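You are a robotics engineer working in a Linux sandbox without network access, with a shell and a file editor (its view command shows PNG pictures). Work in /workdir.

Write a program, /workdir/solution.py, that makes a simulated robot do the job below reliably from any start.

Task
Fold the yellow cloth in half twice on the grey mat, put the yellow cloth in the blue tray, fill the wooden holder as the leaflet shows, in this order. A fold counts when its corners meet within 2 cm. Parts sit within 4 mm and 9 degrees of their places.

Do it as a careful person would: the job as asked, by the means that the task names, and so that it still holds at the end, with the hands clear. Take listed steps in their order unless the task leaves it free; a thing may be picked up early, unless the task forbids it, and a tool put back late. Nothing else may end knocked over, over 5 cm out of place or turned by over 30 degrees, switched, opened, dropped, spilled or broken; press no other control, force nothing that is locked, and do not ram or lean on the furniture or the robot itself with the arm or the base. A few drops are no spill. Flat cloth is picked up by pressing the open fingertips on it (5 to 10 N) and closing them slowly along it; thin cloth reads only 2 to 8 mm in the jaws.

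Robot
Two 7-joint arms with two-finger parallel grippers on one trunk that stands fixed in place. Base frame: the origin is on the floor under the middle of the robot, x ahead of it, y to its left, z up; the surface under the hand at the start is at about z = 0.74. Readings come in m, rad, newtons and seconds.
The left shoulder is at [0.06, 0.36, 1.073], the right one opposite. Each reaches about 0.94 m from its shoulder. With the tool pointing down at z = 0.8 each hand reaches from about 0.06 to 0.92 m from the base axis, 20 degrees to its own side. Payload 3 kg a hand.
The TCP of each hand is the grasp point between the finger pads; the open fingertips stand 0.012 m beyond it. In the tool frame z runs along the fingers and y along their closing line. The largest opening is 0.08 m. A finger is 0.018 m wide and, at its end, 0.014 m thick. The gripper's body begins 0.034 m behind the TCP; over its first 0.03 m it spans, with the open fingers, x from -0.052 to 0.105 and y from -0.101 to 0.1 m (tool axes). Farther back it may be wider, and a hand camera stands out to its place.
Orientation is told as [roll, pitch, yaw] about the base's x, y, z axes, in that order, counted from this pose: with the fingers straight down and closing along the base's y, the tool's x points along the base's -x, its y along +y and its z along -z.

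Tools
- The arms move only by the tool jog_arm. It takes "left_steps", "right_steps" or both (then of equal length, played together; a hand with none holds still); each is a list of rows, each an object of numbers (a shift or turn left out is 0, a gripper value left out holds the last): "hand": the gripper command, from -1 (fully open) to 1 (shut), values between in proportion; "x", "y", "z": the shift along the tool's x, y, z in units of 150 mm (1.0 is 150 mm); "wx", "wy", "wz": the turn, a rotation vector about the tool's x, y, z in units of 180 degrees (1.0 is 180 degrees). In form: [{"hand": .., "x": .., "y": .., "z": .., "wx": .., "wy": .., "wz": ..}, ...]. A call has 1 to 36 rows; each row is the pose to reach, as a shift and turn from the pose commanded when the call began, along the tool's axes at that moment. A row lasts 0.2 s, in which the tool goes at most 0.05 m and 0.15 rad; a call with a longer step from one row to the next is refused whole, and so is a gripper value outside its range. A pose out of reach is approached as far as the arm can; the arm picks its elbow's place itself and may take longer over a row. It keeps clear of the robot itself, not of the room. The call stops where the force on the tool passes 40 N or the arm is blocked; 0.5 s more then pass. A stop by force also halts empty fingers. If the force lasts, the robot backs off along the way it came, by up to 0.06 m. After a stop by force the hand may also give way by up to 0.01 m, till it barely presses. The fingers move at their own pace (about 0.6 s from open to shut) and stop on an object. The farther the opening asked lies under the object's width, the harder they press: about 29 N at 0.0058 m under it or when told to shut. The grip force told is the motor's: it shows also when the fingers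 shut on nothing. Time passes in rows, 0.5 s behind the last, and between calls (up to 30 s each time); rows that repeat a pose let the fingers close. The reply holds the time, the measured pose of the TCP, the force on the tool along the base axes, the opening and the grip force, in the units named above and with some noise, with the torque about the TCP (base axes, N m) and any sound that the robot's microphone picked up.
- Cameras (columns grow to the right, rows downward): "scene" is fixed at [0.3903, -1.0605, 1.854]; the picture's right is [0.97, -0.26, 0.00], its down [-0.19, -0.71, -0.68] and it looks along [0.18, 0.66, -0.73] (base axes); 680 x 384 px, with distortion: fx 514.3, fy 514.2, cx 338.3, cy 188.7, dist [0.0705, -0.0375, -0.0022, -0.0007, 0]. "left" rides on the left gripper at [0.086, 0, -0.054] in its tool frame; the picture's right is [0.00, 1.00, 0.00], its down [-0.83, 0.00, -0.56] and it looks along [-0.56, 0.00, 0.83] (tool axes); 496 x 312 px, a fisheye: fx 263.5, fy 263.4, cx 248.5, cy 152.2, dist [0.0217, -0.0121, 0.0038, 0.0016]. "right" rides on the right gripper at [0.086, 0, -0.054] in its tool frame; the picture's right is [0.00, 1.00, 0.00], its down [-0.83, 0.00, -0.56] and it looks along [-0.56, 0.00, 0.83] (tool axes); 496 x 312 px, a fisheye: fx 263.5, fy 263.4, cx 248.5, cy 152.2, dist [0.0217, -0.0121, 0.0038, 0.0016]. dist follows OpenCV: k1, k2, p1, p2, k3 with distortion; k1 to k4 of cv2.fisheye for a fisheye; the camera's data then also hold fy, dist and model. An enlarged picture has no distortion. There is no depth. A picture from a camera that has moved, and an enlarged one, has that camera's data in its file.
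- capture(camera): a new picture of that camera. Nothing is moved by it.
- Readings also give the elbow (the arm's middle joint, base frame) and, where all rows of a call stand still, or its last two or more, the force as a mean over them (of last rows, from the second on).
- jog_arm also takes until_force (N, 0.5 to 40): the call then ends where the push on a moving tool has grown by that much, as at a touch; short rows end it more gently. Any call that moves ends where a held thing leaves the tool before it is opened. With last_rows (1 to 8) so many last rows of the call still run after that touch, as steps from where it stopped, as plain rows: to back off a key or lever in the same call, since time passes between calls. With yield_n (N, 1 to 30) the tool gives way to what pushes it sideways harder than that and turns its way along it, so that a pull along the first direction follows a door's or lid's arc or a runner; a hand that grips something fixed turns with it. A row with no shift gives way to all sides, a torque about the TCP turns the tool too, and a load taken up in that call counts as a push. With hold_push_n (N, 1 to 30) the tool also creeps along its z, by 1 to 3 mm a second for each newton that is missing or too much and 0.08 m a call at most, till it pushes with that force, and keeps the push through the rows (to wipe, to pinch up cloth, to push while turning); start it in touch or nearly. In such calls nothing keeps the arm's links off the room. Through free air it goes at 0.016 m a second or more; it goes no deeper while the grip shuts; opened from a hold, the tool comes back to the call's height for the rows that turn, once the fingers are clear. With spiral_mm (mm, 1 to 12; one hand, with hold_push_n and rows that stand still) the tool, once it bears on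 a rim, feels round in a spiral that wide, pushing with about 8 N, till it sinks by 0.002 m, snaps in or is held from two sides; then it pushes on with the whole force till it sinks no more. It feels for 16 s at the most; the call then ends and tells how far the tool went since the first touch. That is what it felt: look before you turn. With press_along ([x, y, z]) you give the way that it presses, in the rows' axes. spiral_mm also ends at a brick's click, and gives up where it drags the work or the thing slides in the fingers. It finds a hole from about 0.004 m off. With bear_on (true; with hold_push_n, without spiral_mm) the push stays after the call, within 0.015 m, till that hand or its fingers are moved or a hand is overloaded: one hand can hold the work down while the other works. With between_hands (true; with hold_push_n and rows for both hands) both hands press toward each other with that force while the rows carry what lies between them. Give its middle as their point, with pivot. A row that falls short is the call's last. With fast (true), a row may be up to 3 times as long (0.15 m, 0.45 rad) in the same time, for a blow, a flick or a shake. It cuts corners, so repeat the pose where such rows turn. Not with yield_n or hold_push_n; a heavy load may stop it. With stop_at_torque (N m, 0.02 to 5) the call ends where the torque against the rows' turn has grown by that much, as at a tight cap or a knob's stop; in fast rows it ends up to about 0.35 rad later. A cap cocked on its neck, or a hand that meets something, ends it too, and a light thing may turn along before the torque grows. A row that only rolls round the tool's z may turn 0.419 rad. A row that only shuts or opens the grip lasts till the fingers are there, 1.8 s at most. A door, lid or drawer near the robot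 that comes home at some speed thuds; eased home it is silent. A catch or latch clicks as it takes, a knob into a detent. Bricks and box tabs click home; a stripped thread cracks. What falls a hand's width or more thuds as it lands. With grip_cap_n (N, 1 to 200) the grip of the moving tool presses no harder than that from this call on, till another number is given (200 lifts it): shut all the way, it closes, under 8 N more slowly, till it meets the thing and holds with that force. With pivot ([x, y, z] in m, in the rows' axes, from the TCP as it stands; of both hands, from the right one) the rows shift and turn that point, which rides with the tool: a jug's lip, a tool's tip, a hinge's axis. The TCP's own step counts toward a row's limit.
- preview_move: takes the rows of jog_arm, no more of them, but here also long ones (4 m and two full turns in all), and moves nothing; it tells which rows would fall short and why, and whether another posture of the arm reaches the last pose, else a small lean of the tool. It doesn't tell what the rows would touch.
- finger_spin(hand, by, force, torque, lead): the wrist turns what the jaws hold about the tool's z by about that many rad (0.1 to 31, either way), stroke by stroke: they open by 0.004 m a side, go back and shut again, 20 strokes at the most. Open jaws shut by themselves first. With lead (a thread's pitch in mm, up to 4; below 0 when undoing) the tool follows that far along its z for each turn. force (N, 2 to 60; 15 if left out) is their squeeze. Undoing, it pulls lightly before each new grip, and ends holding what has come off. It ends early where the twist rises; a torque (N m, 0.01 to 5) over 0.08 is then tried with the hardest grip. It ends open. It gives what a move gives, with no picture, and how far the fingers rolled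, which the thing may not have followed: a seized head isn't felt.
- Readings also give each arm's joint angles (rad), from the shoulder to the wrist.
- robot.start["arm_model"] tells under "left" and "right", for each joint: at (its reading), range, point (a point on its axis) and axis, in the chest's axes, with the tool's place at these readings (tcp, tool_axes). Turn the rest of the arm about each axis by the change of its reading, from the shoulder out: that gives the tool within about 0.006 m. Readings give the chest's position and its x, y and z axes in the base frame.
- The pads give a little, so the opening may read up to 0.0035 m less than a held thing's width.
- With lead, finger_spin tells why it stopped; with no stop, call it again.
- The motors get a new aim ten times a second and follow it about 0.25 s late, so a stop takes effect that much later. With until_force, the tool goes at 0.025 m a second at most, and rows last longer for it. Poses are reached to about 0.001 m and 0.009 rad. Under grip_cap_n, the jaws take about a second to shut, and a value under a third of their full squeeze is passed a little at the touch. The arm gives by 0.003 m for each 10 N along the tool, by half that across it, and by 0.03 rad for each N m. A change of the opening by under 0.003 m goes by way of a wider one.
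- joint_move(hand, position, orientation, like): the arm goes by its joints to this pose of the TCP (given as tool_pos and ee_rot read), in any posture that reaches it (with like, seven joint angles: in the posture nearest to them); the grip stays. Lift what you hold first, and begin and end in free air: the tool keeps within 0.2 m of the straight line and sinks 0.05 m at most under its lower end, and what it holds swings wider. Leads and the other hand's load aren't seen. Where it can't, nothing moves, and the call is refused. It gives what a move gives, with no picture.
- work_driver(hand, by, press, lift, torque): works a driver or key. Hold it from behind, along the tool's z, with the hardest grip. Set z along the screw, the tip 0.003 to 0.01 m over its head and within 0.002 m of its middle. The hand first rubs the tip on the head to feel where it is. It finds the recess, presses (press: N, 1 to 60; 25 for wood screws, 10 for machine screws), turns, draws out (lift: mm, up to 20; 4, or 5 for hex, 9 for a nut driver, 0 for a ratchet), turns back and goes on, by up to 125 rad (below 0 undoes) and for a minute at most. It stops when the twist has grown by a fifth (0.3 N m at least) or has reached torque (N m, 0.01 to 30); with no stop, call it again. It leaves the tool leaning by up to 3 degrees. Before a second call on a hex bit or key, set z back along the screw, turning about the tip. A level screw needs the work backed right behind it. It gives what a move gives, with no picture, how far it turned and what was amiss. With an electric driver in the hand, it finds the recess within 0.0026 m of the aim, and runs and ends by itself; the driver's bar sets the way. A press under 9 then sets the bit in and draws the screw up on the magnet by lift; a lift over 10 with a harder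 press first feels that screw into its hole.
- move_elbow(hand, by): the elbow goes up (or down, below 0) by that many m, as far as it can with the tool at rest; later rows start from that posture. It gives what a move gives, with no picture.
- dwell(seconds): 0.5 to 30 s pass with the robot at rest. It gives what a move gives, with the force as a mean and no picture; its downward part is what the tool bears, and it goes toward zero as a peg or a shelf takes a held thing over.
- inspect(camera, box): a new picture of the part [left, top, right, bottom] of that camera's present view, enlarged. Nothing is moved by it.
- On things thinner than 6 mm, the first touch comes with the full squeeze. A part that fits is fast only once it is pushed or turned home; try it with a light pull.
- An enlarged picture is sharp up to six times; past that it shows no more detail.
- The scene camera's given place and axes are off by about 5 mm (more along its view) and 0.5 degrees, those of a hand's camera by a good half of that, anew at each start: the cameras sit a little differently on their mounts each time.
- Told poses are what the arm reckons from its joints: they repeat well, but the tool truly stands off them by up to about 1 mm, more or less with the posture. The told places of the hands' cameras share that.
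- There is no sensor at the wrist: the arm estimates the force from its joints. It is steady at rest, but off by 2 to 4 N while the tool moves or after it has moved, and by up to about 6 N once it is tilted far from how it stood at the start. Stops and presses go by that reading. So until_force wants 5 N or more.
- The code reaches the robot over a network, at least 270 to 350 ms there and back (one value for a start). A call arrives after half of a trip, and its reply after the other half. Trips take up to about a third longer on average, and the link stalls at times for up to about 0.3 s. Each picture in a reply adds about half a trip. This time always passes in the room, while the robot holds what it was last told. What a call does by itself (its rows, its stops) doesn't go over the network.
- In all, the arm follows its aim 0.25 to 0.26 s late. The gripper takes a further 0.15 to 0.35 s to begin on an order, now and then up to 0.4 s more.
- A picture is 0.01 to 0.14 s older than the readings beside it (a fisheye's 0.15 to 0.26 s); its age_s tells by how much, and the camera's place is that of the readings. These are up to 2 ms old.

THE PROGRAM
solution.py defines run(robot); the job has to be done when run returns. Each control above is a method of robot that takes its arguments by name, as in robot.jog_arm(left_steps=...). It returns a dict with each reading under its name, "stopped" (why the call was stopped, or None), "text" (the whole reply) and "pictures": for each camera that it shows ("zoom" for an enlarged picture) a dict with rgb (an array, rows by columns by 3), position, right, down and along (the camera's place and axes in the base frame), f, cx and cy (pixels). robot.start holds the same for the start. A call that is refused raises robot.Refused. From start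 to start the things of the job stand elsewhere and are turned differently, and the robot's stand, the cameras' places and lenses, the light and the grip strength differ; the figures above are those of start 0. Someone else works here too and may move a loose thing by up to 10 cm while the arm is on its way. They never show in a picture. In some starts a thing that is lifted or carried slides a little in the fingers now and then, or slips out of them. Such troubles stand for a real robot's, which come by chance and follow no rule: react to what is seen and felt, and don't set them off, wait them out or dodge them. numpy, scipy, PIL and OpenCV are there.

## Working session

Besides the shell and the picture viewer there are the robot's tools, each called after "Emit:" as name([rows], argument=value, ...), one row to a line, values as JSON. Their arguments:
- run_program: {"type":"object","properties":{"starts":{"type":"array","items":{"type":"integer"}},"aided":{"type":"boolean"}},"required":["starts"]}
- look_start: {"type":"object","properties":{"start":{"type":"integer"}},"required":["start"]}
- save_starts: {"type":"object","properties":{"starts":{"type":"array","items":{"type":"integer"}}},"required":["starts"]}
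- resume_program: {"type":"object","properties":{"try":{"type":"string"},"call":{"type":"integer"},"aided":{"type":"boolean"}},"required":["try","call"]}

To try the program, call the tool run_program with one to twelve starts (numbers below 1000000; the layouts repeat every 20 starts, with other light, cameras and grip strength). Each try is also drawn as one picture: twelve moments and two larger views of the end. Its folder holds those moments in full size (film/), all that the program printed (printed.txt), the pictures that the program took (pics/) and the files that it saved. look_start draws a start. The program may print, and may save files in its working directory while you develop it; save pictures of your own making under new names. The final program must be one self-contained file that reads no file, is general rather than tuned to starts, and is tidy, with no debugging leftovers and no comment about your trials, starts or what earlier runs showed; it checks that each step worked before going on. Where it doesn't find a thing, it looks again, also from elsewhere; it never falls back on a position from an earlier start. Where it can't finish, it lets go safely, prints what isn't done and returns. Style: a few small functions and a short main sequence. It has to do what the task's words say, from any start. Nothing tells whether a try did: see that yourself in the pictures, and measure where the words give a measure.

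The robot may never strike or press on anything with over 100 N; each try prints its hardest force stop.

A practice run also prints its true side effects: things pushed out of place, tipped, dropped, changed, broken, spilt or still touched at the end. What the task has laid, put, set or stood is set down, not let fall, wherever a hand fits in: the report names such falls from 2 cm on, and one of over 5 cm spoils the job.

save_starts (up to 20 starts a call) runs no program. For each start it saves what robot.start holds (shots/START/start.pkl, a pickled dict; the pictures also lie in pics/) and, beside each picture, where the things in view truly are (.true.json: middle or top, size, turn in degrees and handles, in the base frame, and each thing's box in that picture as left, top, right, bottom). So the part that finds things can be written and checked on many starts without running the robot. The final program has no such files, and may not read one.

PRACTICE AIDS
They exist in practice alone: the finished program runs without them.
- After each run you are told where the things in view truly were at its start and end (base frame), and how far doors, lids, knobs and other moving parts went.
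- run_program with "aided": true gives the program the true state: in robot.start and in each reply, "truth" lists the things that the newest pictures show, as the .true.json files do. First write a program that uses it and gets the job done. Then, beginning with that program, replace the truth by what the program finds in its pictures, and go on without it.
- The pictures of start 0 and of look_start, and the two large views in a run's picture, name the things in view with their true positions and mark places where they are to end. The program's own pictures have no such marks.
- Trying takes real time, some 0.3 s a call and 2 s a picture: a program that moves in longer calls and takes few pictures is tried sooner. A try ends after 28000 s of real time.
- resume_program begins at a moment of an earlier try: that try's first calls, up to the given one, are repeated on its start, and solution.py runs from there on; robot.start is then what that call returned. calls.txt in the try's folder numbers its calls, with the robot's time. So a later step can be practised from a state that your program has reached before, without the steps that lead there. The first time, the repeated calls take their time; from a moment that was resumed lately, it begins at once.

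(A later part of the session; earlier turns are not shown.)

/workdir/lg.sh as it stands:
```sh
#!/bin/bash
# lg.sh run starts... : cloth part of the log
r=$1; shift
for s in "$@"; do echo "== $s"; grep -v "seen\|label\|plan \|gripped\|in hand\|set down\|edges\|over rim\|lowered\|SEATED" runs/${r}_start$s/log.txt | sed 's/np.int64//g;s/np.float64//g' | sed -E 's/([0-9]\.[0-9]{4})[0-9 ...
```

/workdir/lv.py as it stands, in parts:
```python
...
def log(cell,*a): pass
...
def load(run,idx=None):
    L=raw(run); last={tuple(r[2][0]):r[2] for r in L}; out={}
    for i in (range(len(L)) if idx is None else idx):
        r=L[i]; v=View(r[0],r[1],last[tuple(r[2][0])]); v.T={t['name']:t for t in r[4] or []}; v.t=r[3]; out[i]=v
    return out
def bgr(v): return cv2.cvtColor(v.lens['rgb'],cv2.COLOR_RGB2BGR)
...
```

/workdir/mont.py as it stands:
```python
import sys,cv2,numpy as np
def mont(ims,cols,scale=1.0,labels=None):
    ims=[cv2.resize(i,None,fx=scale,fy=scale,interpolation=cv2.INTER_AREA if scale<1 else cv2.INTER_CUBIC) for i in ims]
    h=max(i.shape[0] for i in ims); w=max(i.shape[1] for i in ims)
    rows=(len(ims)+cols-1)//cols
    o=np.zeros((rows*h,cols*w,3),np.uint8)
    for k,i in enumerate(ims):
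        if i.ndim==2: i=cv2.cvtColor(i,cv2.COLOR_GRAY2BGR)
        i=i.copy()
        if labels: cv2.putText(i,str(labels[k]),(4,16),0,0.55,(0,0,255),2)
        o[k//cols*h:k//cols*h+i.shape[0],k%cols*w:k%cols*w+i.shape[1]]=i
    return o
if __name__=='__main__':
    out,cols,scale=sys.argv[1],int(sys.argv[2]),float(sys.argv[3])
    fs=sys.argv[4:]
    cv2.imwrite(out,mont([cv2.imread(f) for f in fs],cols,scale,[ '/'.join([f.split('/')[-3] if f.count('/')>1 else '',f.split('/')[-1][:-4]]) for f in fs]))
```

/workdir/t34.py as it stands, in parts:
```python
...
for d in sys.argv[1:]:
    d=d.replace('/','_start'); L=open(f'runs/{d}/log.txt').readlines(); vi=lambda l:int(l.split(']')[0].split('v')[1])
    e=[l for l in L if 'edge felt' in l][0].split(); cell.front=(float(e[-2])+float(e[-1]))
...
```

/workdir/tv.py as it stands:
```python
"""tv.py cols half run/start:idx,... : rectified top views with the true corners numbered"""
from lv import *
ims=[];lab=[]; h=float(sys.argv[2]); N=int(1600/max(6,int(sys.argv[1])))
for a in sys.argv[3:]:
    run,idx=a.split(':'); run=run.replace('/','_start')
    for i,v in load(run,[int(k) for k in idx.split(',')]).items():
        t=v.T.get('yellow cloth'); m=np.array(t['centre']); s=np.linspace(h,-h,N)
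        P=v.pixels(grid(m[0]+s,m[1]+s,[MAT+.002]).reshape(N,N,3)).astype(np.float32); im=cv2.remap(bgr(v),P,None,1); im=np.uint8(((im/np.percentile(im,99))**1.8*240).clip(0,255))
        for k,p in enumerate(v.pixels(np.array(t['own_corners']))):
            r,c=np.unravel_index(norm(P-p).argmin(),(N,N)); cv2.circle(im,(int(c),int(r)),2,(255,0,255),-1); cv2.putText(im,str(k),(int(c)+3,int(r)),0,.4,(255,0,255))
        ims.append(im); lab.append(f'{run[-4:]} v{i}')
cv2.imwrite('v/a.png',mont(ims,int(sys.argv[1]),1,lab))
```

View /workdir/v/a.png

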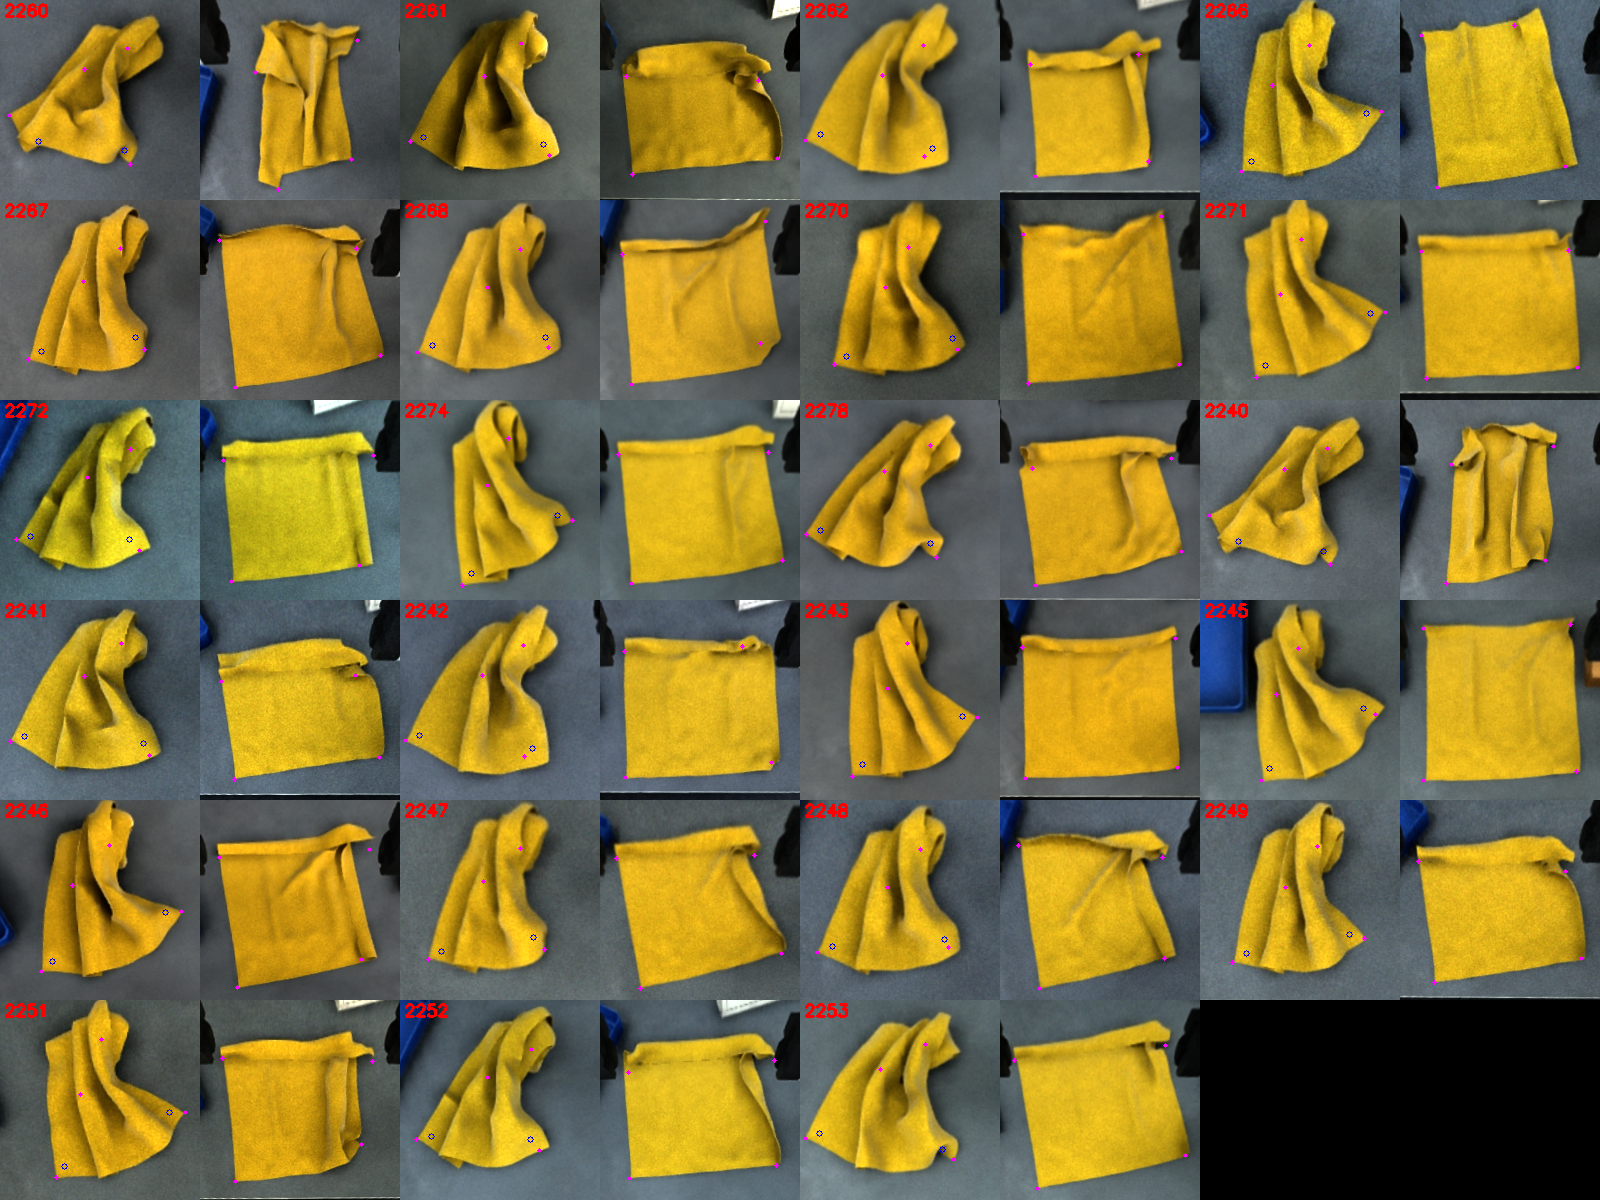

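```bash
cd /workdir && python3 rel2.py 046; python3 rel2.py 043; python3 rel2.py 042; python3 sm.py 043; python3 sm.py 042
```

```text
fold1 L | R: laid>opened>end
2260  15, -1,18 >   4,  2, 5 >   4,  2, 5 |  14,  1,18 >   3, -3, 7 >   3, -4, 4
2261  18,  4,21 >   4,  1, 7 >   5,  2, 5 |  14,  3,17 >   3,  3,10 >   2,  3, 7
2266  14, -8,23 >  -1, -3, 5 >  -2, -2, 4 |  15, -9,13 >   6, -8, 0 >   6, -8, 0
2267  18, -1,20 >   6,  1,12 >   5,  1, 7 |  17, -2, 8 >   9,  0, 4 >   9,  0, 4
2268  22, -4, 8 >  19, -4, 2 >  24, -5, 2 |  12, -2,20 >   2, -5, 3 >   2, -5, 2
2270  21, -3,20 >  15,  2,11 >  14,  3, 5 |  18, 15,16 >   6, 10,15 >   5,  8,13
2271  17, -7,22 >   7,  0, 7 >   7,  0, 6 |  18,  6,17 >   8,  2, 7 >   7,  2, 7
2272  13, -8,17 >   3, -6, 3 >   3, -6, 3 |  17, -8,11 >   6, -9,-4 >   8, -9,-3
2274  17, -3,18 >   6,  1, 6 >   6,  1, 5 |  18,  4,18 >   8,  3,10 >   7,  2, 8
2278  15, -3,21 >   1, -1, 4 >   1, -1, 4 |  20,  5,17 >  13,  4, 2 >  21,  5, 3
fold2 laid|opened|end
2260  -2, -4, 3  12, -1,19  11, -3,25 |  -2, -4, 3   0,  0, 6  -2,  0, 9 |  -2, -4, 3   0,  0, 6  -2,  0, 8 =8
2261  -5, -4, 3  15, -2,23  14, -1,23 |  -5, -4, 3   7,  1,15   2,  1, 7 |  -5, -4, 3   7,  1,15   2,  1, 6 =18
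2266  -6, -7, 2  10, -1,20   9, -4,27 |  -6, -7, 1   0,  2, 6  -3,  0, 8 |  -6, -7, 1   0,  2, 6  -3,  0, 7 =12
2267  -2, -1, 3  13, -5,22  12, -1,24 |  -2, -1, 2   7, -3,13   1,  1,11 |  -2, -1, 1   7, -3,13   1,  1,10 =15
2268   5,  2, 0  16, -2,13  15, -3,19 |   5,  3, 0   7, -1, 1   4, -1, 3 |   5,  2,-1   7, -2, 1   5, -2, 3 =7
2270   1,  3, 8  20, -2,20  18,  0,24 |   1,  4, 5  13,  0,16   4,  3, 6 |   1,  4, 4  13,  0,14   4,  3, 6 =19
2271  -3, -2, 8  14,-10,25  13, -4,26 |  -3, -2, 8   6, -8,17   1, -1,11 |  -3, -2, 6   6, -8,16   1, -1, 9 =19
2272 -19,-17, 1   7, -2,17   2,-11,32 | -19,-16, 2   1,  0, 9 -12, -7,18 | -18,-15, 0   2,  2, 7 -12, -4, 7 =27
2274  -1,  0, 4  16, -4,22  15,  0,24 |   0,  1, 2   5, -4,12   1,  1, 3 |   0,  1, 2   5, -4,12   1,  1, 3 =14
2278  -7, -8, 7  12, -7,16  11,-17,18 |  -8, -8, 5   1, -6, 4   2,-17,10 |  -7, -8, 5   2, -5, 3   0,-15, 8 =17
stow laid|opened|end
2260  -4, -3, 5  -1,  2, 9  -2,  2,12 |  -4, -3, 5   0,  3, 7   0,  3,10 |  -6, -2, 2  -1,  3, 4  -1,  3, 6 =8
2261  -2, -3, 2   6,  4, 5   2,  2, 4 |  -4, -2, 2   9,  4, 6   3,  4, 4 |  -2, -2, 3  12,  3,13   4,  3, 6 =18
2266  -6, -7, 2   2,  3, 7   0,  2,10 |  -6, -4, 6   5,  8, 7   5,  8, 9 |  -9, -5, 0   3,  5, 5   4,  6, 7 =18
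2267   1,  1, 3   4,  1, 2   2,  2, 6 |   1,  1, 3   8,  0, 5   3,  3, 7 |   1,  2, 3  12,  0,13   3,  4,10 =17
2268   3,  5,-4   3,  1,-3   2,  1, 1 |   5,  4,-1   4, -1,-2   2,  0, 2 |   5,  4, 0   7, -3, 1   4, -2, 3 =7
2270   1,  2, 5   5,  2, 2   3,  3, 5 |   0,  1, 5   8,  1, 5   2,  2, 6 |   0,  3, 4  11,  0,13   3,  3, 6 =17
2271  -3, -2, 4   2, -2, 2   1,  1, 4 |  -3, -2, 5   6, -1, 9   1,  3, 6 |  -4, -1, 7   8, -2,17   2,  2,10 =19
2272 -21,-15, 5   2,  4, 7 -13, -8,15 | -21,-10,-1   3,  4, 7 -11, -2,17 | -20,-11,-1   3,  4, 5 -16,  1, 4 =28
2274   1,  2, 4   2, -1, 2   2,  1, 5 |   2,  1, 3   4, -3, 4   2,  0, 4 |   1,  3, 3   7, -3,13   3,  1, 5 =15
2278  -8, -7, 4  -1, -2, 3  -3, -4, 3 |  -8, -9, 3   1,  1, 2   1, -1, 3 |  -8, -8, 5   3, -1, 6   4, -5, 8 =13
fold1 L | R: laid>opened>end
2241  13, -6,29 >  -4, -7,12 >  -5, -5, 0 |  14, -6,22 >   3, -6, 9 >   3, -5, 8
2243  17, -7,28 >   1,  0, 6 >   2,  0, 4 |  16, 15,17 >   6,  7, 8 >   5,  6, 6
2245  15, -5,24 >  -1,  0, 4 >  -1,  0, 4 |  17,  8,23 >   4,  2,13 >   3,  2,11
2246  10, -6,19 >  -6,-10, 9 >  -7, -9, 1 |  13, -9,19 >   1, -9, 0 >   2, -8,-1
2247   6,-12,21 >  -6, -9, 7 >  -6, -8, 4 |  27,-20, 7 >  21, -8,16 >  17, -6, 7
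2249  12, -4,23 >  -7, -7,10 >  -8, -7, 0 |  17, -6,20 >   5, -6, 8 >   5, -6, 8
2251  16,  1, 8 >   8, -1, 1 >  12, -3, 3 |  13, -1,25 >  -3, -4, 7 >  -5, -5, 3
2252   7,-11,26 > -13,-15,16 > -15,-13, 2 |  17, -9,19 >   6, -8, 9 >   7, -8, 8
2253  13, -2,21 >  -1,  1, 5 >   0,  1, 3 |  15, -5,21 >   2,  1, 8 >   2,  1, 8
fold2 laid|opened|end
2241  -7, -8, 3  10, -5,21   9, -7,26 |  -7, -8,-1  -3, -2, 3  -3, -3,12 |  -8, -8,-1  -4, -1, 3  -4, -3,11 =14
2243  -2, -1, 3  15, -3,24  13,  0,27 |  -1, -1, 1   7, -2,10  -1,  1, 3 |  -1, -1, 1   7, -2,10  -1,  1, 3 =12
2245  -3, -4, 4  12, -5,24  12, -5,24 |  -3, -4, 5   8, -3,19   1, -2,12 |  -3, -4, 4   7, -2,15   1, -2, 6 =17
2246 -11,-12, 2   9,  3,15   7, -1,24 | -11,-12, 3  -4, -2, 7  -8, -3, 9 | -11,-12, 2  -5, -2, 6  -8, -3, 8 =16
2247 -10, -8, 6   6, -8,21   7,-27,29 | -10, -8, 7  -8,-14,13  -9,-28,16 | -10, -8, 4  -8,-13,11  -9,-28,16 =33
2249  -8,-10, 4   8,  2,21   7, -5,27 |  -7,-10, 2  -1,  0, 3  -2, -2,11 |  -7,-10, 2  -1,  0, 3  -2, -2,11 =13
2251 -11,-17, 4   6, -6,24   4, -4,34 | -11,-16,-1  -7, -6, 6 -10, -4, 9 | -11,-16, 0  -8, -5, 7 -10, -2, 9 =19
2252 -13,-17, 4   8,  1,23   8,-17,24 | -13,-16, 2  -6, -1, 4  -1,-13,19 | -13,-16, 2  -6, -1, 3  -5, -9,15 =21
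2253  -2, -3, 3  14, -2,22  14, -2,22 |  -2, -3, 2   3, -6,13  -1, -5, 5 |  -2, -3, 2   3, -6,13  -1, -5, 4 =15
stow laid|opened|end
2241  -7, -7, 3  -1, -1, 7   0, -4,10 |  -7, -6, 2  -3,  2, 8   2,  2,11 |  -7, -5,-1  -3,  2, 3   2,  3,11 =17
2243  -2, -1, 5   0,  0, 6  -1,  1, 8 |  -3, -1, 4   4, -1, 7  -2,  1, 8 |  -2,  0, 2   5,  0, 9  -1,  2, 3 =10
2245  -3, -4, 1   3,  1, 7   0, -1, 7 |  -4, -3, 2   7,  2,10  -1,  1, 6 |  -3, -3, 4   9,  2,14   1,  1, 6 =17
2246 -12,-12, 3  -3, -2, 8  -5, -2,13 | -12,-10, 5  -2,  0, 8  -3,  2,12 | -14,-10, 1  -5,  0, 5  -5,  2, 7 =17
2247  -6, -5, 5  -9, -9, 5 -17,-19, 3 |  -8, -7, 5 -11,-10, 4 -13,-17, 2 | -10, -3, 1 -11,-10, 8 -12,-19,11 =25
2249  -8, -8, 6   3,  2, 7   4, -1, 9 |  -8, -7, 3   2,  4, 6   3,  3, 8 |  -9, -6, 2   0,  3, 4   4,  2,12 =18
2251 -14,-13, 0  -9, -6, 8  -7, -2,15 | -13,-12,-4  -7, -3,10  -8,  0,15 | -12,-14,-1 -10, -2, 5 -10,  2, 7 =19
2252 -15,-13, 5  -2,  1,11  -4, -3,10 | -14,-12, 5   0,  4,10   0,  2,10 | -17,-12, 3  -4,  6, 2   0,  3,11 =24
2253  -2, -1, 2  -1, -3, 4  -3, -4, 2 |  -2, -1, 3   4, -4, 7  -1, -2, 4 |  -2, -1, 3   5, -3,14   0, -3, 6 =15
fold1 L | R: laid>opened>end
2200  19,-22,25 >   3,-14,11 >   1,-13, 6 |  15, 10,29 >   0,  7,16 >  -3,  6, 4
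2204  15,-11,22 >   3, -3, 9 >   3, -2, 5 |  19, 16,22 >   6,  6,11 >   4,  5, 8
2207  12,-26,30 >  -4,-16,15 >  -7,-16, 7 |  17, -9,16 >   9, -7, 7 >  10, -4, 9
2212  11,-23,29 >  -7,-19,14 >  -9,-17, 7 |  16,  2,23 >  11,  1,10 >  12,  1,10
2213  19,-12,13 >  12,-11,11 >  13,-10,11 |  16,  6,28 >   2,  3, 2 >   2,  3, 2
2214  16,-13,22 >   4, -6, 8 >   4, -6, 6 |  22, 10,24 >   8,  7,11 >   7,  6,11
2215  15,-14,26 >   2, -8, 5 >   2, -7, 3 |  20, 22,14 >   9, 10, 4 >   9,  9, 5
2216  18,-10,29 >  12, -5,23 >   3, -2, 8 |  17, 11,24 >   3,  9,10 >   2,  9, 9
2217  16,-15,28 >   2, -6, 5 >   1, -6, 3 |  16,  5,21 >   7,  2, 9 >   7,  2, 9
2218   7,-22,31 >  -8,-13,13 > -10,-13, 7 |  19, 18,22 >   2,  9, 7 >   2, 10, 6
2219  19,-11,12 >  10, -7, 3 >  13,-11, 2 |  13,  2,21 >  -1,  0, 2 >  -1, -2, 1
2230  14,-19,31 >   1, -3,10 >   1, -2, 4 |  19, 18,22 >   2,  8,13 >   1,  6, 8
fold2 laid|opened|end
2200   2, 11, 6  21,  6,24  19,  5,28 |   1, 13, 4  11, 10,15   4,  9,15 |   1, 13, 3  11, 12,10   2,  9,11 =19
2204  -3, -6, 5  14, -7,24  15,-11,26 |  -3, -6, 4   2,  1, 6   3, -2,12 |  -3, -5, 3   2,  2, 5   3, -1, 9 =10
2207  -6, -4, 4  14, -8,19  12,-15,24 |  -6, -4, 3   7, -3,11   5, -8,16 |  -6, -4, 3   6, -2,10   4, -7,14 =16
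2212  -8, -6, 2  10,-15,24   9,-27,28 |  -7, -6, 3  -4,-12, 4  -1,-20,16 |  -7, -6, 2  -4,-12, 4  -2,-20,16 =26
2213  -6,  2, 6   9, -6,24   8, -7,24 |  -6,  2, 2  -3, -3, 9  -4, -3, 4 |  -7,  2, 2  -4, -3, 8  -5, -3, 4 =9
2214  -3,  0, 5  14,-20,27  13,-13,28 |  -3, -1, 6   3,-12,16   0, -6,14 |  -3,  0, 1   2,-11,14  -3, -5, 3 =18
2215   2, 11, 4  25,  0,23  22,  3,29 |   2, 10, 0  15,  4,15   5,  7,14 |   2, 10, 0  14,  4,11   3,  7, 7 =18
2216  -2,  0, 4  16, -8,24  14, -6,27 |  -1,  1, 1   9, -3,13   0, -1, 3 |  -1,  1, 2   9, -2,13   0, -1, 3 =16
2217  -3, -1, 6  11,-16,24  11,-10,24 |  -3,  0, 2   3, -9,13  -2, -5, 5 |  -3,  0, 2   2, -9,12  -2, -5, 5 =15
2218   1, -1, 6  22,-13,25  21,-11,28 |   1, -1, 4  14, -5,15   5, -6,11 |   1,  0, 4  13, -5,13   4, -6, 7 =19
2219  -8, -9, 5  10, -7,21   8, -9,30 | -10, -9, 2  -4, -3, 8  -7, -5, 9 | -10, -9, 2  -5, -3, 5  -7, -5, 6 =14
2230   1,  0, 3  15,-10,25  14,-10,26 |   2,  0, 4   8, -5,17  -1, -8, 8 |   2,  0, 3   7, -5,13  -2, -7, 3 =16
stow laid|opened|end
2200   3, 10,11  11, 15, 9   4,  8,12 |   4,  6,20  13, 12,19   6,  5,21 |  -3, 13, 4   9, 15,12   2, 11,13 =21
2204  -3, -4, 2   4,  3, 6   5,  0, 7 |  -6, -5, 2   1,  5, 5   3,  2, 6 |  -5, -5, 2   1,  2, 4   5,  0, 9 =13
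2207  -5, -5, 6   3,  2, 4   1, -1, 6 |  -6, -4, 6   4,  3, 6   3, -1, 7 |  -8, -1, 1   4,  3, 9   6, -1,11 =16
2212  -7, -6, 6  -8, -9, 4 -13,-16, 4 |  -9, -7, 7  -9,-11, 5  -9,-17, 6 | -10, -3, 5  -9,-11, 6  -7,-18,15 =24
2213  -6,  3,24  -3,  2,24  -6,  2,22 |  -6,  3,22  -3,  2,23  -5,  0,21 | -17, 12, 5 -13, 11,11 -15,  9, 7 =21
2214   0,  0, 5  -4, -7, 1  -3, -4, 4 |  -2, -1, 5  -3,-10, 7  -5, -4, 5 |  -2,  1, 2  -1,-11,12  -4, -5, 3 =16
2215   4,  8, 9  11,  9, 4   5,  7,10 |   5,  9, 8  14,  8, 5   5,  7, 9 |   4, 11, 1  15,  6,10   3,  9, 4 =19
2216  -1, -2, 4   3, -1, 2  -2, -3, 5 |  -2, -1, 5   8, -1, 5  -3, -3, 5 |  -2,  0, 4  11, -1,14   0, -2, 5 =18
2217  -2, -2, 4  -3, -7, 2  -2, -4, 3 |  -3, -1, 4   3, -5, 7  -1, -3, 4 |  -2, -1, 1   5, -8,12   0, -4, 4 =15
2218   1,  2, 6   7,  5, 4   2,  2, 6 |  -1,  1, 5  10,  4, 7   1,  3, 6 |  -2,  1, 5   9,  0,14   0,  0, 8 =16
2219 -10,-11, 2  -6, -3, 7  -9, -8,10 | -10, -9, 5  -3,  0, 7  -6, -1,10 | -10,-10, 2  -2, -1, 5  -5, -2, 5 =14
2230   1,  1, 3   3,  2, 3  -3, -3, 4 |   0,  0, 4   6,  0, 7  -4, -3, 4 |  -1,  1, 3   8, -2,15  -2, -3, 3 =17
2240 0 12 v12:o0.27 SP v17:o0.58 SP v22:o0.98 F w1.9/2.4 SHORT@271 UNWIND@271 v34:(9,11,291) SP v39:(2,15,293) SP v44:(38,75,295) SP v49:o0.9 F w2.6/1.9 v59:(8,14,291) TU v61:(8,15,292) F !cloth's_hem_does_not_lie UNWIND@526 v64:(8,15,292) F !cloth's_hem_does_not_lie UNWIND@546 v67:(8,15,292) F !cloth's_hem_does_not_lie UNWIND@567 v70:(8,15,292) SP !pinch_missed_the_cloth
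2241 0 12 v12:o0.33 SP v25:o0.74 F w2.2/1.9 v37:(7,10,296) TU v39:(7,9,292) F w3.0/2.6 v53:(5,8,14) ST w4.4 v60:(4,9,17)
2242 0 12 v12:o0.34 SP v17:o0.84 F !corner_of_the_cloth_does v18:o0.84 F !corner_of_the_cloth_does v19:o0.84 F !corner_of_the_cloth_does v20:o0.84 SP v25:o0.85 F w2.9/9.5 v37:(14,15,302) TU v39:(7,14,300) F !cloth's_hem_does_not_lie v42:(7,14,300) F !cloth's_hem_does_not_lie v45:(7,14,300) F !cloth's_hem_does_not_lie v48:(7,14,300) SP STOP@382 !cloth_is_not_in_the SHORT@400 v52:(7,21,191) SP !cloth_does_not_show
2243 1 12 v15:o0.31 SP v20:o0.88 F w1.7/1.1 v32:(4,10,294) TU v34:(5,10,293) F w2.5/2.2 v48:(2,3,12) ST w5.0 v55:(2,3,10)
2245 0 12 v15:o0.3 SP v20:o0.96 F w1.9/1.9 v32:(4,12,290) TU v34:(6,11,290) F w2.2/2.2 v48:(5,6,17) ST w5.1 v55:(6,6,17)
2246 1 12 v18:o0.31 SP v23:o0.78 SP v28:o0.88 F w8.9/1.7 v40:(8,11,302) TU v42:(6,9,299) F w2.9/2.5 UNWIND@429 v54:(4,8,16) ST w4.2 v61:(3,7,17)
2247 0 12 v9:o0.29 SP v22:o0.77 F w1.6/1.8 v34:(11,19,299) TU v36:(8,17,296) F w2.7/3.1 v50:(9,13,33) ST w4.8 v57:(9,10,25)
2248 0 12 v12:o0.32 SP v21:o0.75 SP v26:o0.9 F w2.2/2.0 v36:(9,9,294) TU v38:(5,13,290) F w2.9/2.5 v52:(12,29,171) ST w2.3 !fingers_did_not_get_all v55:(16,29,169) ST w2.5 !fingers_did_not_get_all v58:(17,29,168) ST w2.5 !fingers_did_not_get_all v61:(16,26,166) SP v66:(32,44,139) SP STOP@594 !hand_did_not_get_to v69:(32,44,139) SP SHORT@616 !hand_did_not_get_to
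2249 1 12 STOP@78 !oil_bottle_slipped v11:o0.3 STOP@122 !oil_bottle_slipped v24:o0.3 STOP@223 !oil_bottle_slipped v31:o0.3 SP v40:o0.78 F w2.0/2.0 v52:(11,11,299) TU v54:(9,9,296) F w3.0/2.6 v68:(3,8,13) ST w4.6 v75:(5,9,18)
2251 1 12 v9:o0.33 SP v14:o0.71 SP v19:o0.84 F w2.6/2.2 v29:(8,13,295) TU v31:(5,12,294) F w2.2/2.2 v45:(4,12,19) ST w3.7 v52:(5,11,19)
2252 0 12 v15:o0.27 SP v20:o0.76 F w2.0/2.0 v34:(13,20,303) TU v36:(13,20,300) F w1.4/2.4 !fingers_did_not_get_all v42:(19,21,291) F w3.7/2.4 v56:(7,14,21) ST w4.1 v63:(7,10,24)
2253 1 12 v9:o0.35 SP v18:o0.86 F w1.8/1.7 v30:(3,8,293) TU v32:(2,8,293) F w2.7/2.4 v46:(3,4,15) ST w4.2 v53:(4,4,15)
2200 v12:o0.27 SP v17:o0.65 SP v22:o0.95 F w1.9/2.5 v34:(8,14,293) TU v36:(7,14,287) F w2.5/2.5 UNWIND@346 v50:(9,10,19) ST w5.0 v57:(8,10,21)
2204 v12:o0.32 SP v17:o0.82 F w1.8/2.0 v29:(6,10,292) TU v31:(6,11,292) F w2.9/2.3 v41:(5,6,10) ST w4.3 v48:(5,7,13) STOP@397 !oil_bottle_slipped STOP@546
2207 v9:o0.29 SP v18:o0.77 F w1.9/1.7 v30:(14,19,295) TU v32:(9,14,292) F w2.1/2.9 v46:(7,8,16) ST w4.2 v53:(5,8,16)
2212 v15:o0.27 SP v20:o0.76 F w1.9/1.9 v32:(16,20,292) TU v34:(16,16,293) F w2.5/2.5 v48:(7,9,26) ST w4.7 v55:(8,11,24) STOP@543
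2213 v9:o0.35 SP v14:o0.78 SP STOP@142 !cloth_is_not_in_the SHORT@169 v22:o0.32 GA v24:(33,41,167) SP v29:o0.41 SP SHORT@285 !hand_did_not_get_to v30:o0.41 SP SHORT@301 !hand_did_not_get_to v31:o0.41 GA v39:o0.39 GA v42:o0.45 SP v47:o0.47 SP SHORT@462 !hand_did_not_get_to v48:o0.47 SP SHORT@476 !hand_did_not_get_to v49:o0.47 GA v53:o0.39 SP v58:o0.5 GA v62:o0.37 SP v71:o0.98 F w1.7/2.1 v83:(4,20,295) TU v85:(3,21,296) F w2.6/2.6 v99:(4,6,9) ST w4.9 v106:(4,5,21) STOP@1074 !finger_cot_jar_slipped STOP@1209
2214 v12:o0.29 SP v17:o0.8 F w1.6/1.8 v29:(9,14,293) TU v31:(9,15,294) F w2.5/2.9 UNWIND@291 v45:(3,5,18) ST w4.1 v52:(3,6,16)
2215 v15:o0.32 SP v20:o0.79 F w1.9/1.5 v32:(8,14,293) TU v34:(9,15,293) F w2.2/2.6 v48:(8,10,18) ST w4.8 v55:(4,10,19)
2216 v9:o0.29 SP v18:o0.97 F w1.9/1.9 v30:(9,13,297) TU v32:(9,13,296) F w3.2/2.5 UNWIND@320 v46:(2,2,16) ST w4.6 v53:(3,4,18) STOP@490 !finger_cot_jar_slipped STOP@522 !finger_cot_jar_slipped STOP@613
2217 v15:o0.3 SP v20:o0.83 F w1.9/2.1 v32:(7,12,292) TU v34:(7,11,293) F w2.7/3.2 UNWIND@323 v48:(4,6,15) ST w4.4 v55:(2,4,15) STOP@554
2218 v15:o0.3 SP v20:o0.75 F w2.1/2.0 v32:(12,18,294) TU v34:(12,15,295) F w2.3/2.4 v48:(4,7,19) ST w5.2 v55:(4,5,16) STOP@531
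2219 v9:o0.31 SP !cloth_is_not_in_the v13:(31,49,314) SP v18:o0.52 SP !cloth_is_not_in_the v24:(30,71,270) GA v28:(26,97,222) SP v33:o0.45 SP v42:o0.97 F w2.6/1.9 v52:(2,17,290) TU v54:(2,16,289) F w2.6/2.6 UNWIND@544 v68:(3,6,14) ST w4.8 v75:(3,5,14) STOP@759
2230 v9:o0.31 SP v14:o0.91 F STOP@126 STOP@136 w1.8/1.8 v30:(5,10,292) TU v32:(4,11,294) F w2.5/2.5 v46:(4,8,16) ST w5.2 v53:(3,4,17) STOP@528
```

```bash
cd /workdir && cat lv.py; cat > t35.py <<'E'
"""right hand's view at the first 'drawn'"""
from lv import *
ims=[];lab=[]
for d in sys.argv[1:]:
    d=d.replace('/','_start'); L=open(f'runs/{d}/log.txt').readlines(); vi=lambda l:int(l.split(']')[0].split('v')[1])
    a=vi([l for l in L if '] drawn' in l][0])
    for i,v in load(d,[a-2,a]).items():
        im=bgr(v)[:, 48:448]; ims.append(np.uint8(((im/np.percentile(im,99))**1.6*240).clip(0,255))); lab.append(d[-4:])
cv2.imwrite('v/a.png',mont(ims,4,1,lab))
E
python3 t35.py 046/2266 046/2272 043/2251 043/2247 043/2248 046/2262 046/2271 046/2270
```

```text
import pickle,glob,cv2,numpy as np,time,sys
from mont import mont
exec(''.join(open(f).read() for f in sorted(glob.glob('/workdir/src/[a-f]_*.py'))))
np.set_printoptions(precision=4,suppress=True,linewidth=200)
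def log(cell,*a): pass
def seen(*a): pass
def truth(*a): return {}
def raw(run):
    f=open(glob.glob(f'/workdir/runs/{run}/views.pkl')[0],'rb'); L=[]
    while True:
        try: L.append(pickle.load(f))
        except EOFError: return L
def load(run,idx=None):
    L=raw(run); last={tuple(r[2][0]):r[2] for r in L}; out={}
    for i in (range(len(L)) if idx is None else idx):
        r=L[i]; v=View(r[0],r[1],last[tuple(r[2][0])]); v.T={t['name']:t for t in r[4] or []}; v.t=r[3]; out[i]=v
    return out
def bgr(v): return cv2.cvtColor(v.lens['rgb'],cv2.COLOR_RGB2BGR)
def draw(im,v,thing,place,col=(255,0,255)):
    for _,p in thing.solids: cv2.polylines(im,[cv2.convexHull((v.pixels(placed(p,place))*16).round().astype(np.int32))],True,col,1,cv2.LINE_AA,4)
    return im
def shade(v):
    im=bgr(v); e=cv2.Canny((v.tones['clear']*255).astype(np.uint8),50,100); im[e>0]=(0,255,0); return im
if __name__=='__main__':
    ims=[];lab=[]
    for a in sys.argv[2:]:
        run,idx=a.split(':'); run=run.replace('/','_start')
        for i,v in load(run,[int(k) for k in idx.split(',')]).items(): ims.append(bgr(v)); lab.append(f'{a.split(":")[0]} v{i}')
    c=int(sys.argv[1]); cv2.imwrite('v/a.png',mont(ims,c,min(1,3.2/c),lab))
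```

View /workdir/v/a.png

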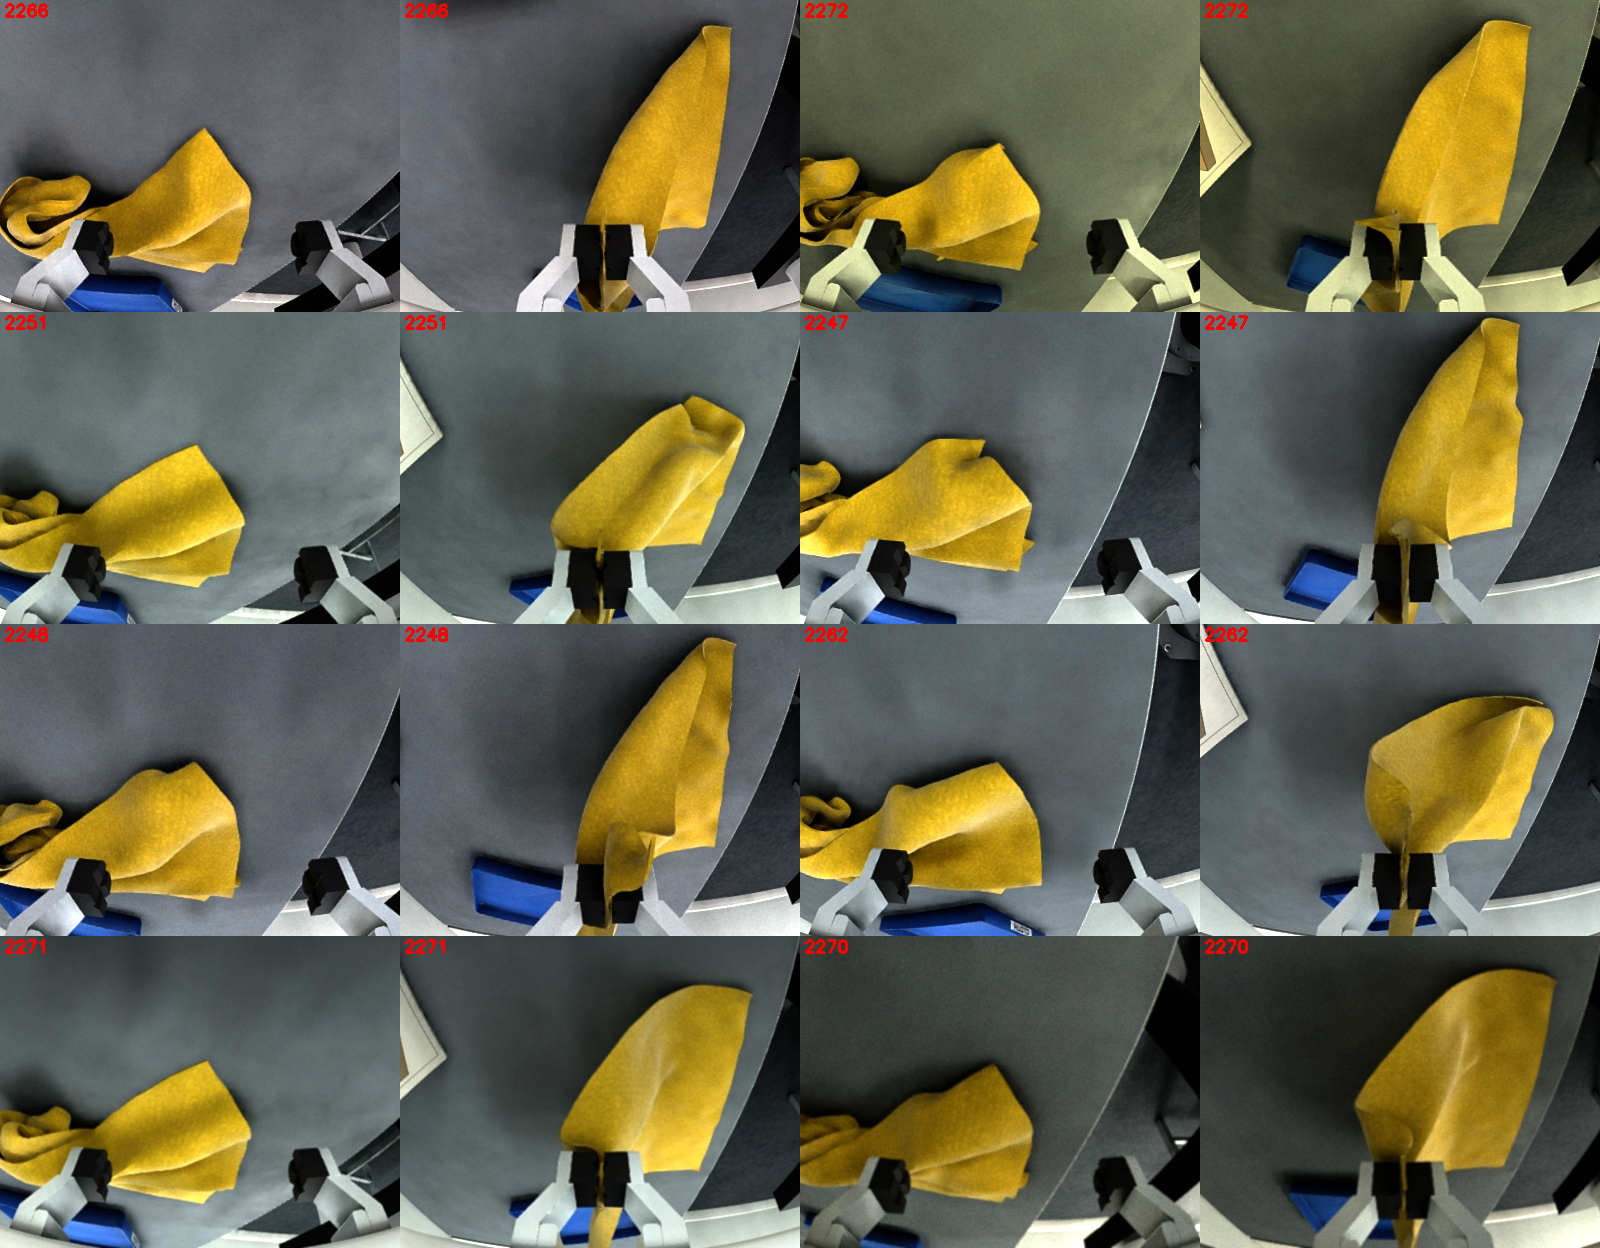

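```bash
cd /workdir && W=170 ./lg.sh 046 2279 | head -60; python3 tv.py 6 0.2 046/2279:13,16,21,24,29,33,40,45,53 042/2219:9,13,18,24,28,33,42 046/2260:17,24 043/2240:17,22 042/2200:17,22 046/2272:38,47
```

```text
== 2279
[1 v-1] VAR {'flip': 1, 'steps': 12}
[69 v12] edge felt 0.4780 0.0019
[76 v13] LOOK [0.22  0.198] 0.027 | 673,147,1 726,101,1 581,62,1 579,250,2 top 59 open 0.31 d 70 125 209
[76 v13] STEP spread
[91 v15] LAG [[0.001, 0.0, 0.003, 0.001, 0.002, -0.057], [0.0, 0.001, 0.005, -0.115, 0.014, -0.002]] [] {'left': array([  0.6094,   0.2297,   0.7944, -88.0835,   1.7242, 
[93 v15] PINCH [0.0026, 0.0] | 671,148,1 726,101,1 597,60,1 608,242,50 top 59 open 0.3 d 72 115 190
[98 v15] TROUBLE the pinch missed the cloth
[108 v16] LOOK [0.214 0.194] 0.0275 | 671,148,1 726,101,1 597,60,1 598,244,16 top 59 open 0.31 d 72 115 193
[108 v16] STEP spread
[124 v18] PINCH [0.0031, 0.0029] | 673,146,1 726,101,1 627,61,45 610,259,47 top 64 open 0.24 d 70 106 201
[129 v18] pull 0.125 [0.1 1.4] [0.0031, 0.0029]
[130 v18] pull 0.13 [-0.1  1.1] [0.0031, 0.0029]
[131 v18] pull 0.135 [-0.1  1.5] [0.0031, 0.0029]
[132 v18] pull 0.14 [0.5 1.1] [0.0031, 0.0029]
[133 v18] pull 0.145 [0.8 1.8] [0.0031, 0.0029]
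[134 v18] pull 0.15 [-0.3  4.5] [0.0031, 0.0029]
[135 v18] pull 0.155 [-5.3  8.3] [0.0031, 0.0029]
[135 v18] span 0.1500 | 565,150,85 628,68,89 619,41,344 626,257,345 top 362 open 0.12 d 103 216 318
[142 v20] drawn -0.0255 | 512,142,25 549,51,11 669,41,169 671,256,169 top 186 open 0.28 d 99 199 286
[160 v21] LOOK [0.292 0.218] 0.0482 | 553,155,16 561,50,11 775,47,6 822,255,4 top 27 open 0.54 d 105 213 332
[160 v21] STEP spread
[176 v23] LAG [[0.0, -0.0, 0.002, 0.0, 0.0, 0.0], [0.0, 0.002, 0.006, 0.056, -0.0, 0.117]] [] {'left': array([  0.6274,   0.1818,   0.796 , -93.8557,   1.2892,  -7.1514, 
[177 v23] PINCH [0.0021, 0.0] | 589,142,75 588,54,10 781,46,8 824,257,3 top 75 open 0.5 d 109 193 311
[182 v23] TROUBLE the pinch missed the cloth
[192 v24] LOOK [0.275 0.217] 0.0455 | 569,152,37 584,50,11 781,46,8 824,257,3 top 39 open 0.52 d 106 197 317
[192 v24] STEP spread
[208 v26] LAG [[-0.0, -0.001, 0.003, 0.014, 0.23, -0.002], [-0.0, 0.001, 0.005, 0.107, 0.102, 0.06]] [] {'left': array([  0.6211,   0.186 ,   0.7949, -90.4686,   1.883 , 
[210 v26] PINCH [0.0031, 0.0029] | 688,163,48 617,48,40 779,47,7 824,258,3 top 68 open 0.46 d 135 153 297
[214 v26] pull 0.125 [-5.1  7.3] [0.0031, 0.0029]
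[215 v26] pull 0.13 [-11.   12.5] [0.0031, 0.0029]
[215 v26] span 0.125 | 683,186,327 617,40,339 635,86,83 638,181,69 top 367 open 0.1 d 96 161 305
[223 v28] drawn -5.5511e-17 | 719,201,142 668,41,162 507,64,5 509,175,2 top 191 open 0.35 d 111 169 287
[232 v28] LAG [[0.0, -0.004, 0.0, -0.521, -0.162, 0.0], [-0.001, 0.003, 0.0, -0.002, -0.231, 0.286]] [] {'left': array([  0.7675,   0.1873,   0.8071, -90.1315,  -0.1262, 
[238 v29] LOOK [0.185 0.305] 0.0502 | 798,190,1 787,48,14 516,80,6 520,174,5 top 38 open 0.56 d 94 143 303
[238 v29] STEP gather
[253 v29] PINCH [0.0026] | 798,190,1 786,48,14 539,102,19 523,172,6 top 52 open 0.52 d 73 143 291
[259 v29] span 0 | 630,132,80 611,72,152 568,75,394 575,115,225 top 420 open 0.13 d 92 96 325
[266 v30] drawn 0.0194 | 454,129,-29 504,80,14 628,86,149 571,132,8 top 174 open 0.32 d 82 85 253
[268 v31] drawn 0.0284 | 458,132,-6 518,83,12 627,87,168 588,130,12 top 193 open 0.29 d 80 84 247
[270 v32] drawn -0.0060 | 494,135,1 550,83,9 630,83,193 621,128,23 top 219 open 0.24 d 77 85 241
[282 v33] LOOK [0.18  0.304] 0.0358 | 494,135,1 555,84,12 724,72,3 625,132,4 top 40 open 0.4 d 80 85 238
[282 v33] STEP spread
[300 v35] LAG [[0.001, 0.0, 0.003, 0.121, 0.12, -0.077], [-0.001, 0.001, 0.004, 0.107, 0.433, 0.286]] [] {'left': array([   0.6516,    0.1906,    0.7949, -147.7832,   -5.
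[302 v35] PINCH [0.0026, 0.0029] | 515,109,37 556,83,19 721,72,3 633,134,8 top 53 open 0.32 d 52 93 212
[307 v35] pull 0.134 [1.  1.6] [0.0023, 0.0029]
[308 v35] pull 0.139 [1.5 1.4] [0.0023, 0.0029]
[309 v35] pull 0.144 [1.  1.3] [0.0023, 0.0029]
[310 v35] pull 0.149 [-2.8  3.2] [0.0023, 0.0029]
[311 v35] pull 0.154 [-4.9  5.8] [0.0023, 0.0029]
[311 v35] span 0.1487 | 619,37,336 607,53,69 662,210,72 628,155,296 top 350 open 0.08 d 125 166 319
[318 v37] drawn 0.0029 | 668,37,161 514,39,9 537,235,14 702,163,114 top 175 open 0.45 d 139 197 279
[321 v39] drawn -0.0045 | 670,38,170 518,39,8 541,236,13 705,165,123 top 184 open 0.44 d 140 198 284
[333 v40] LOOK [0.249 0.303] 0.0665 | 805,49,18 517,45,9 541,240,14 731,165,1 top 24 open 0.73 d 139 197 326
[333 v40] STEP spread
[349 v42] PINCH [0.0078, 0.0026] | 804,49,18 563,40,31 573,242,34 732,166,1 top 61 open 0.62 d 138 179 301
[354 v42] pull 0.174 [1.  2.3] [0.0078, 0.0026]
[355 v42] pull 0.179 [-0.1  2.2] [0.0078, 0.0026]
[356 v42] pull 0.184 [0.4 1.5] [0.0078, 0.0026]
[357 v42] pull 0.189 [1.9 2.2] [0.0078, 0.0026]
```

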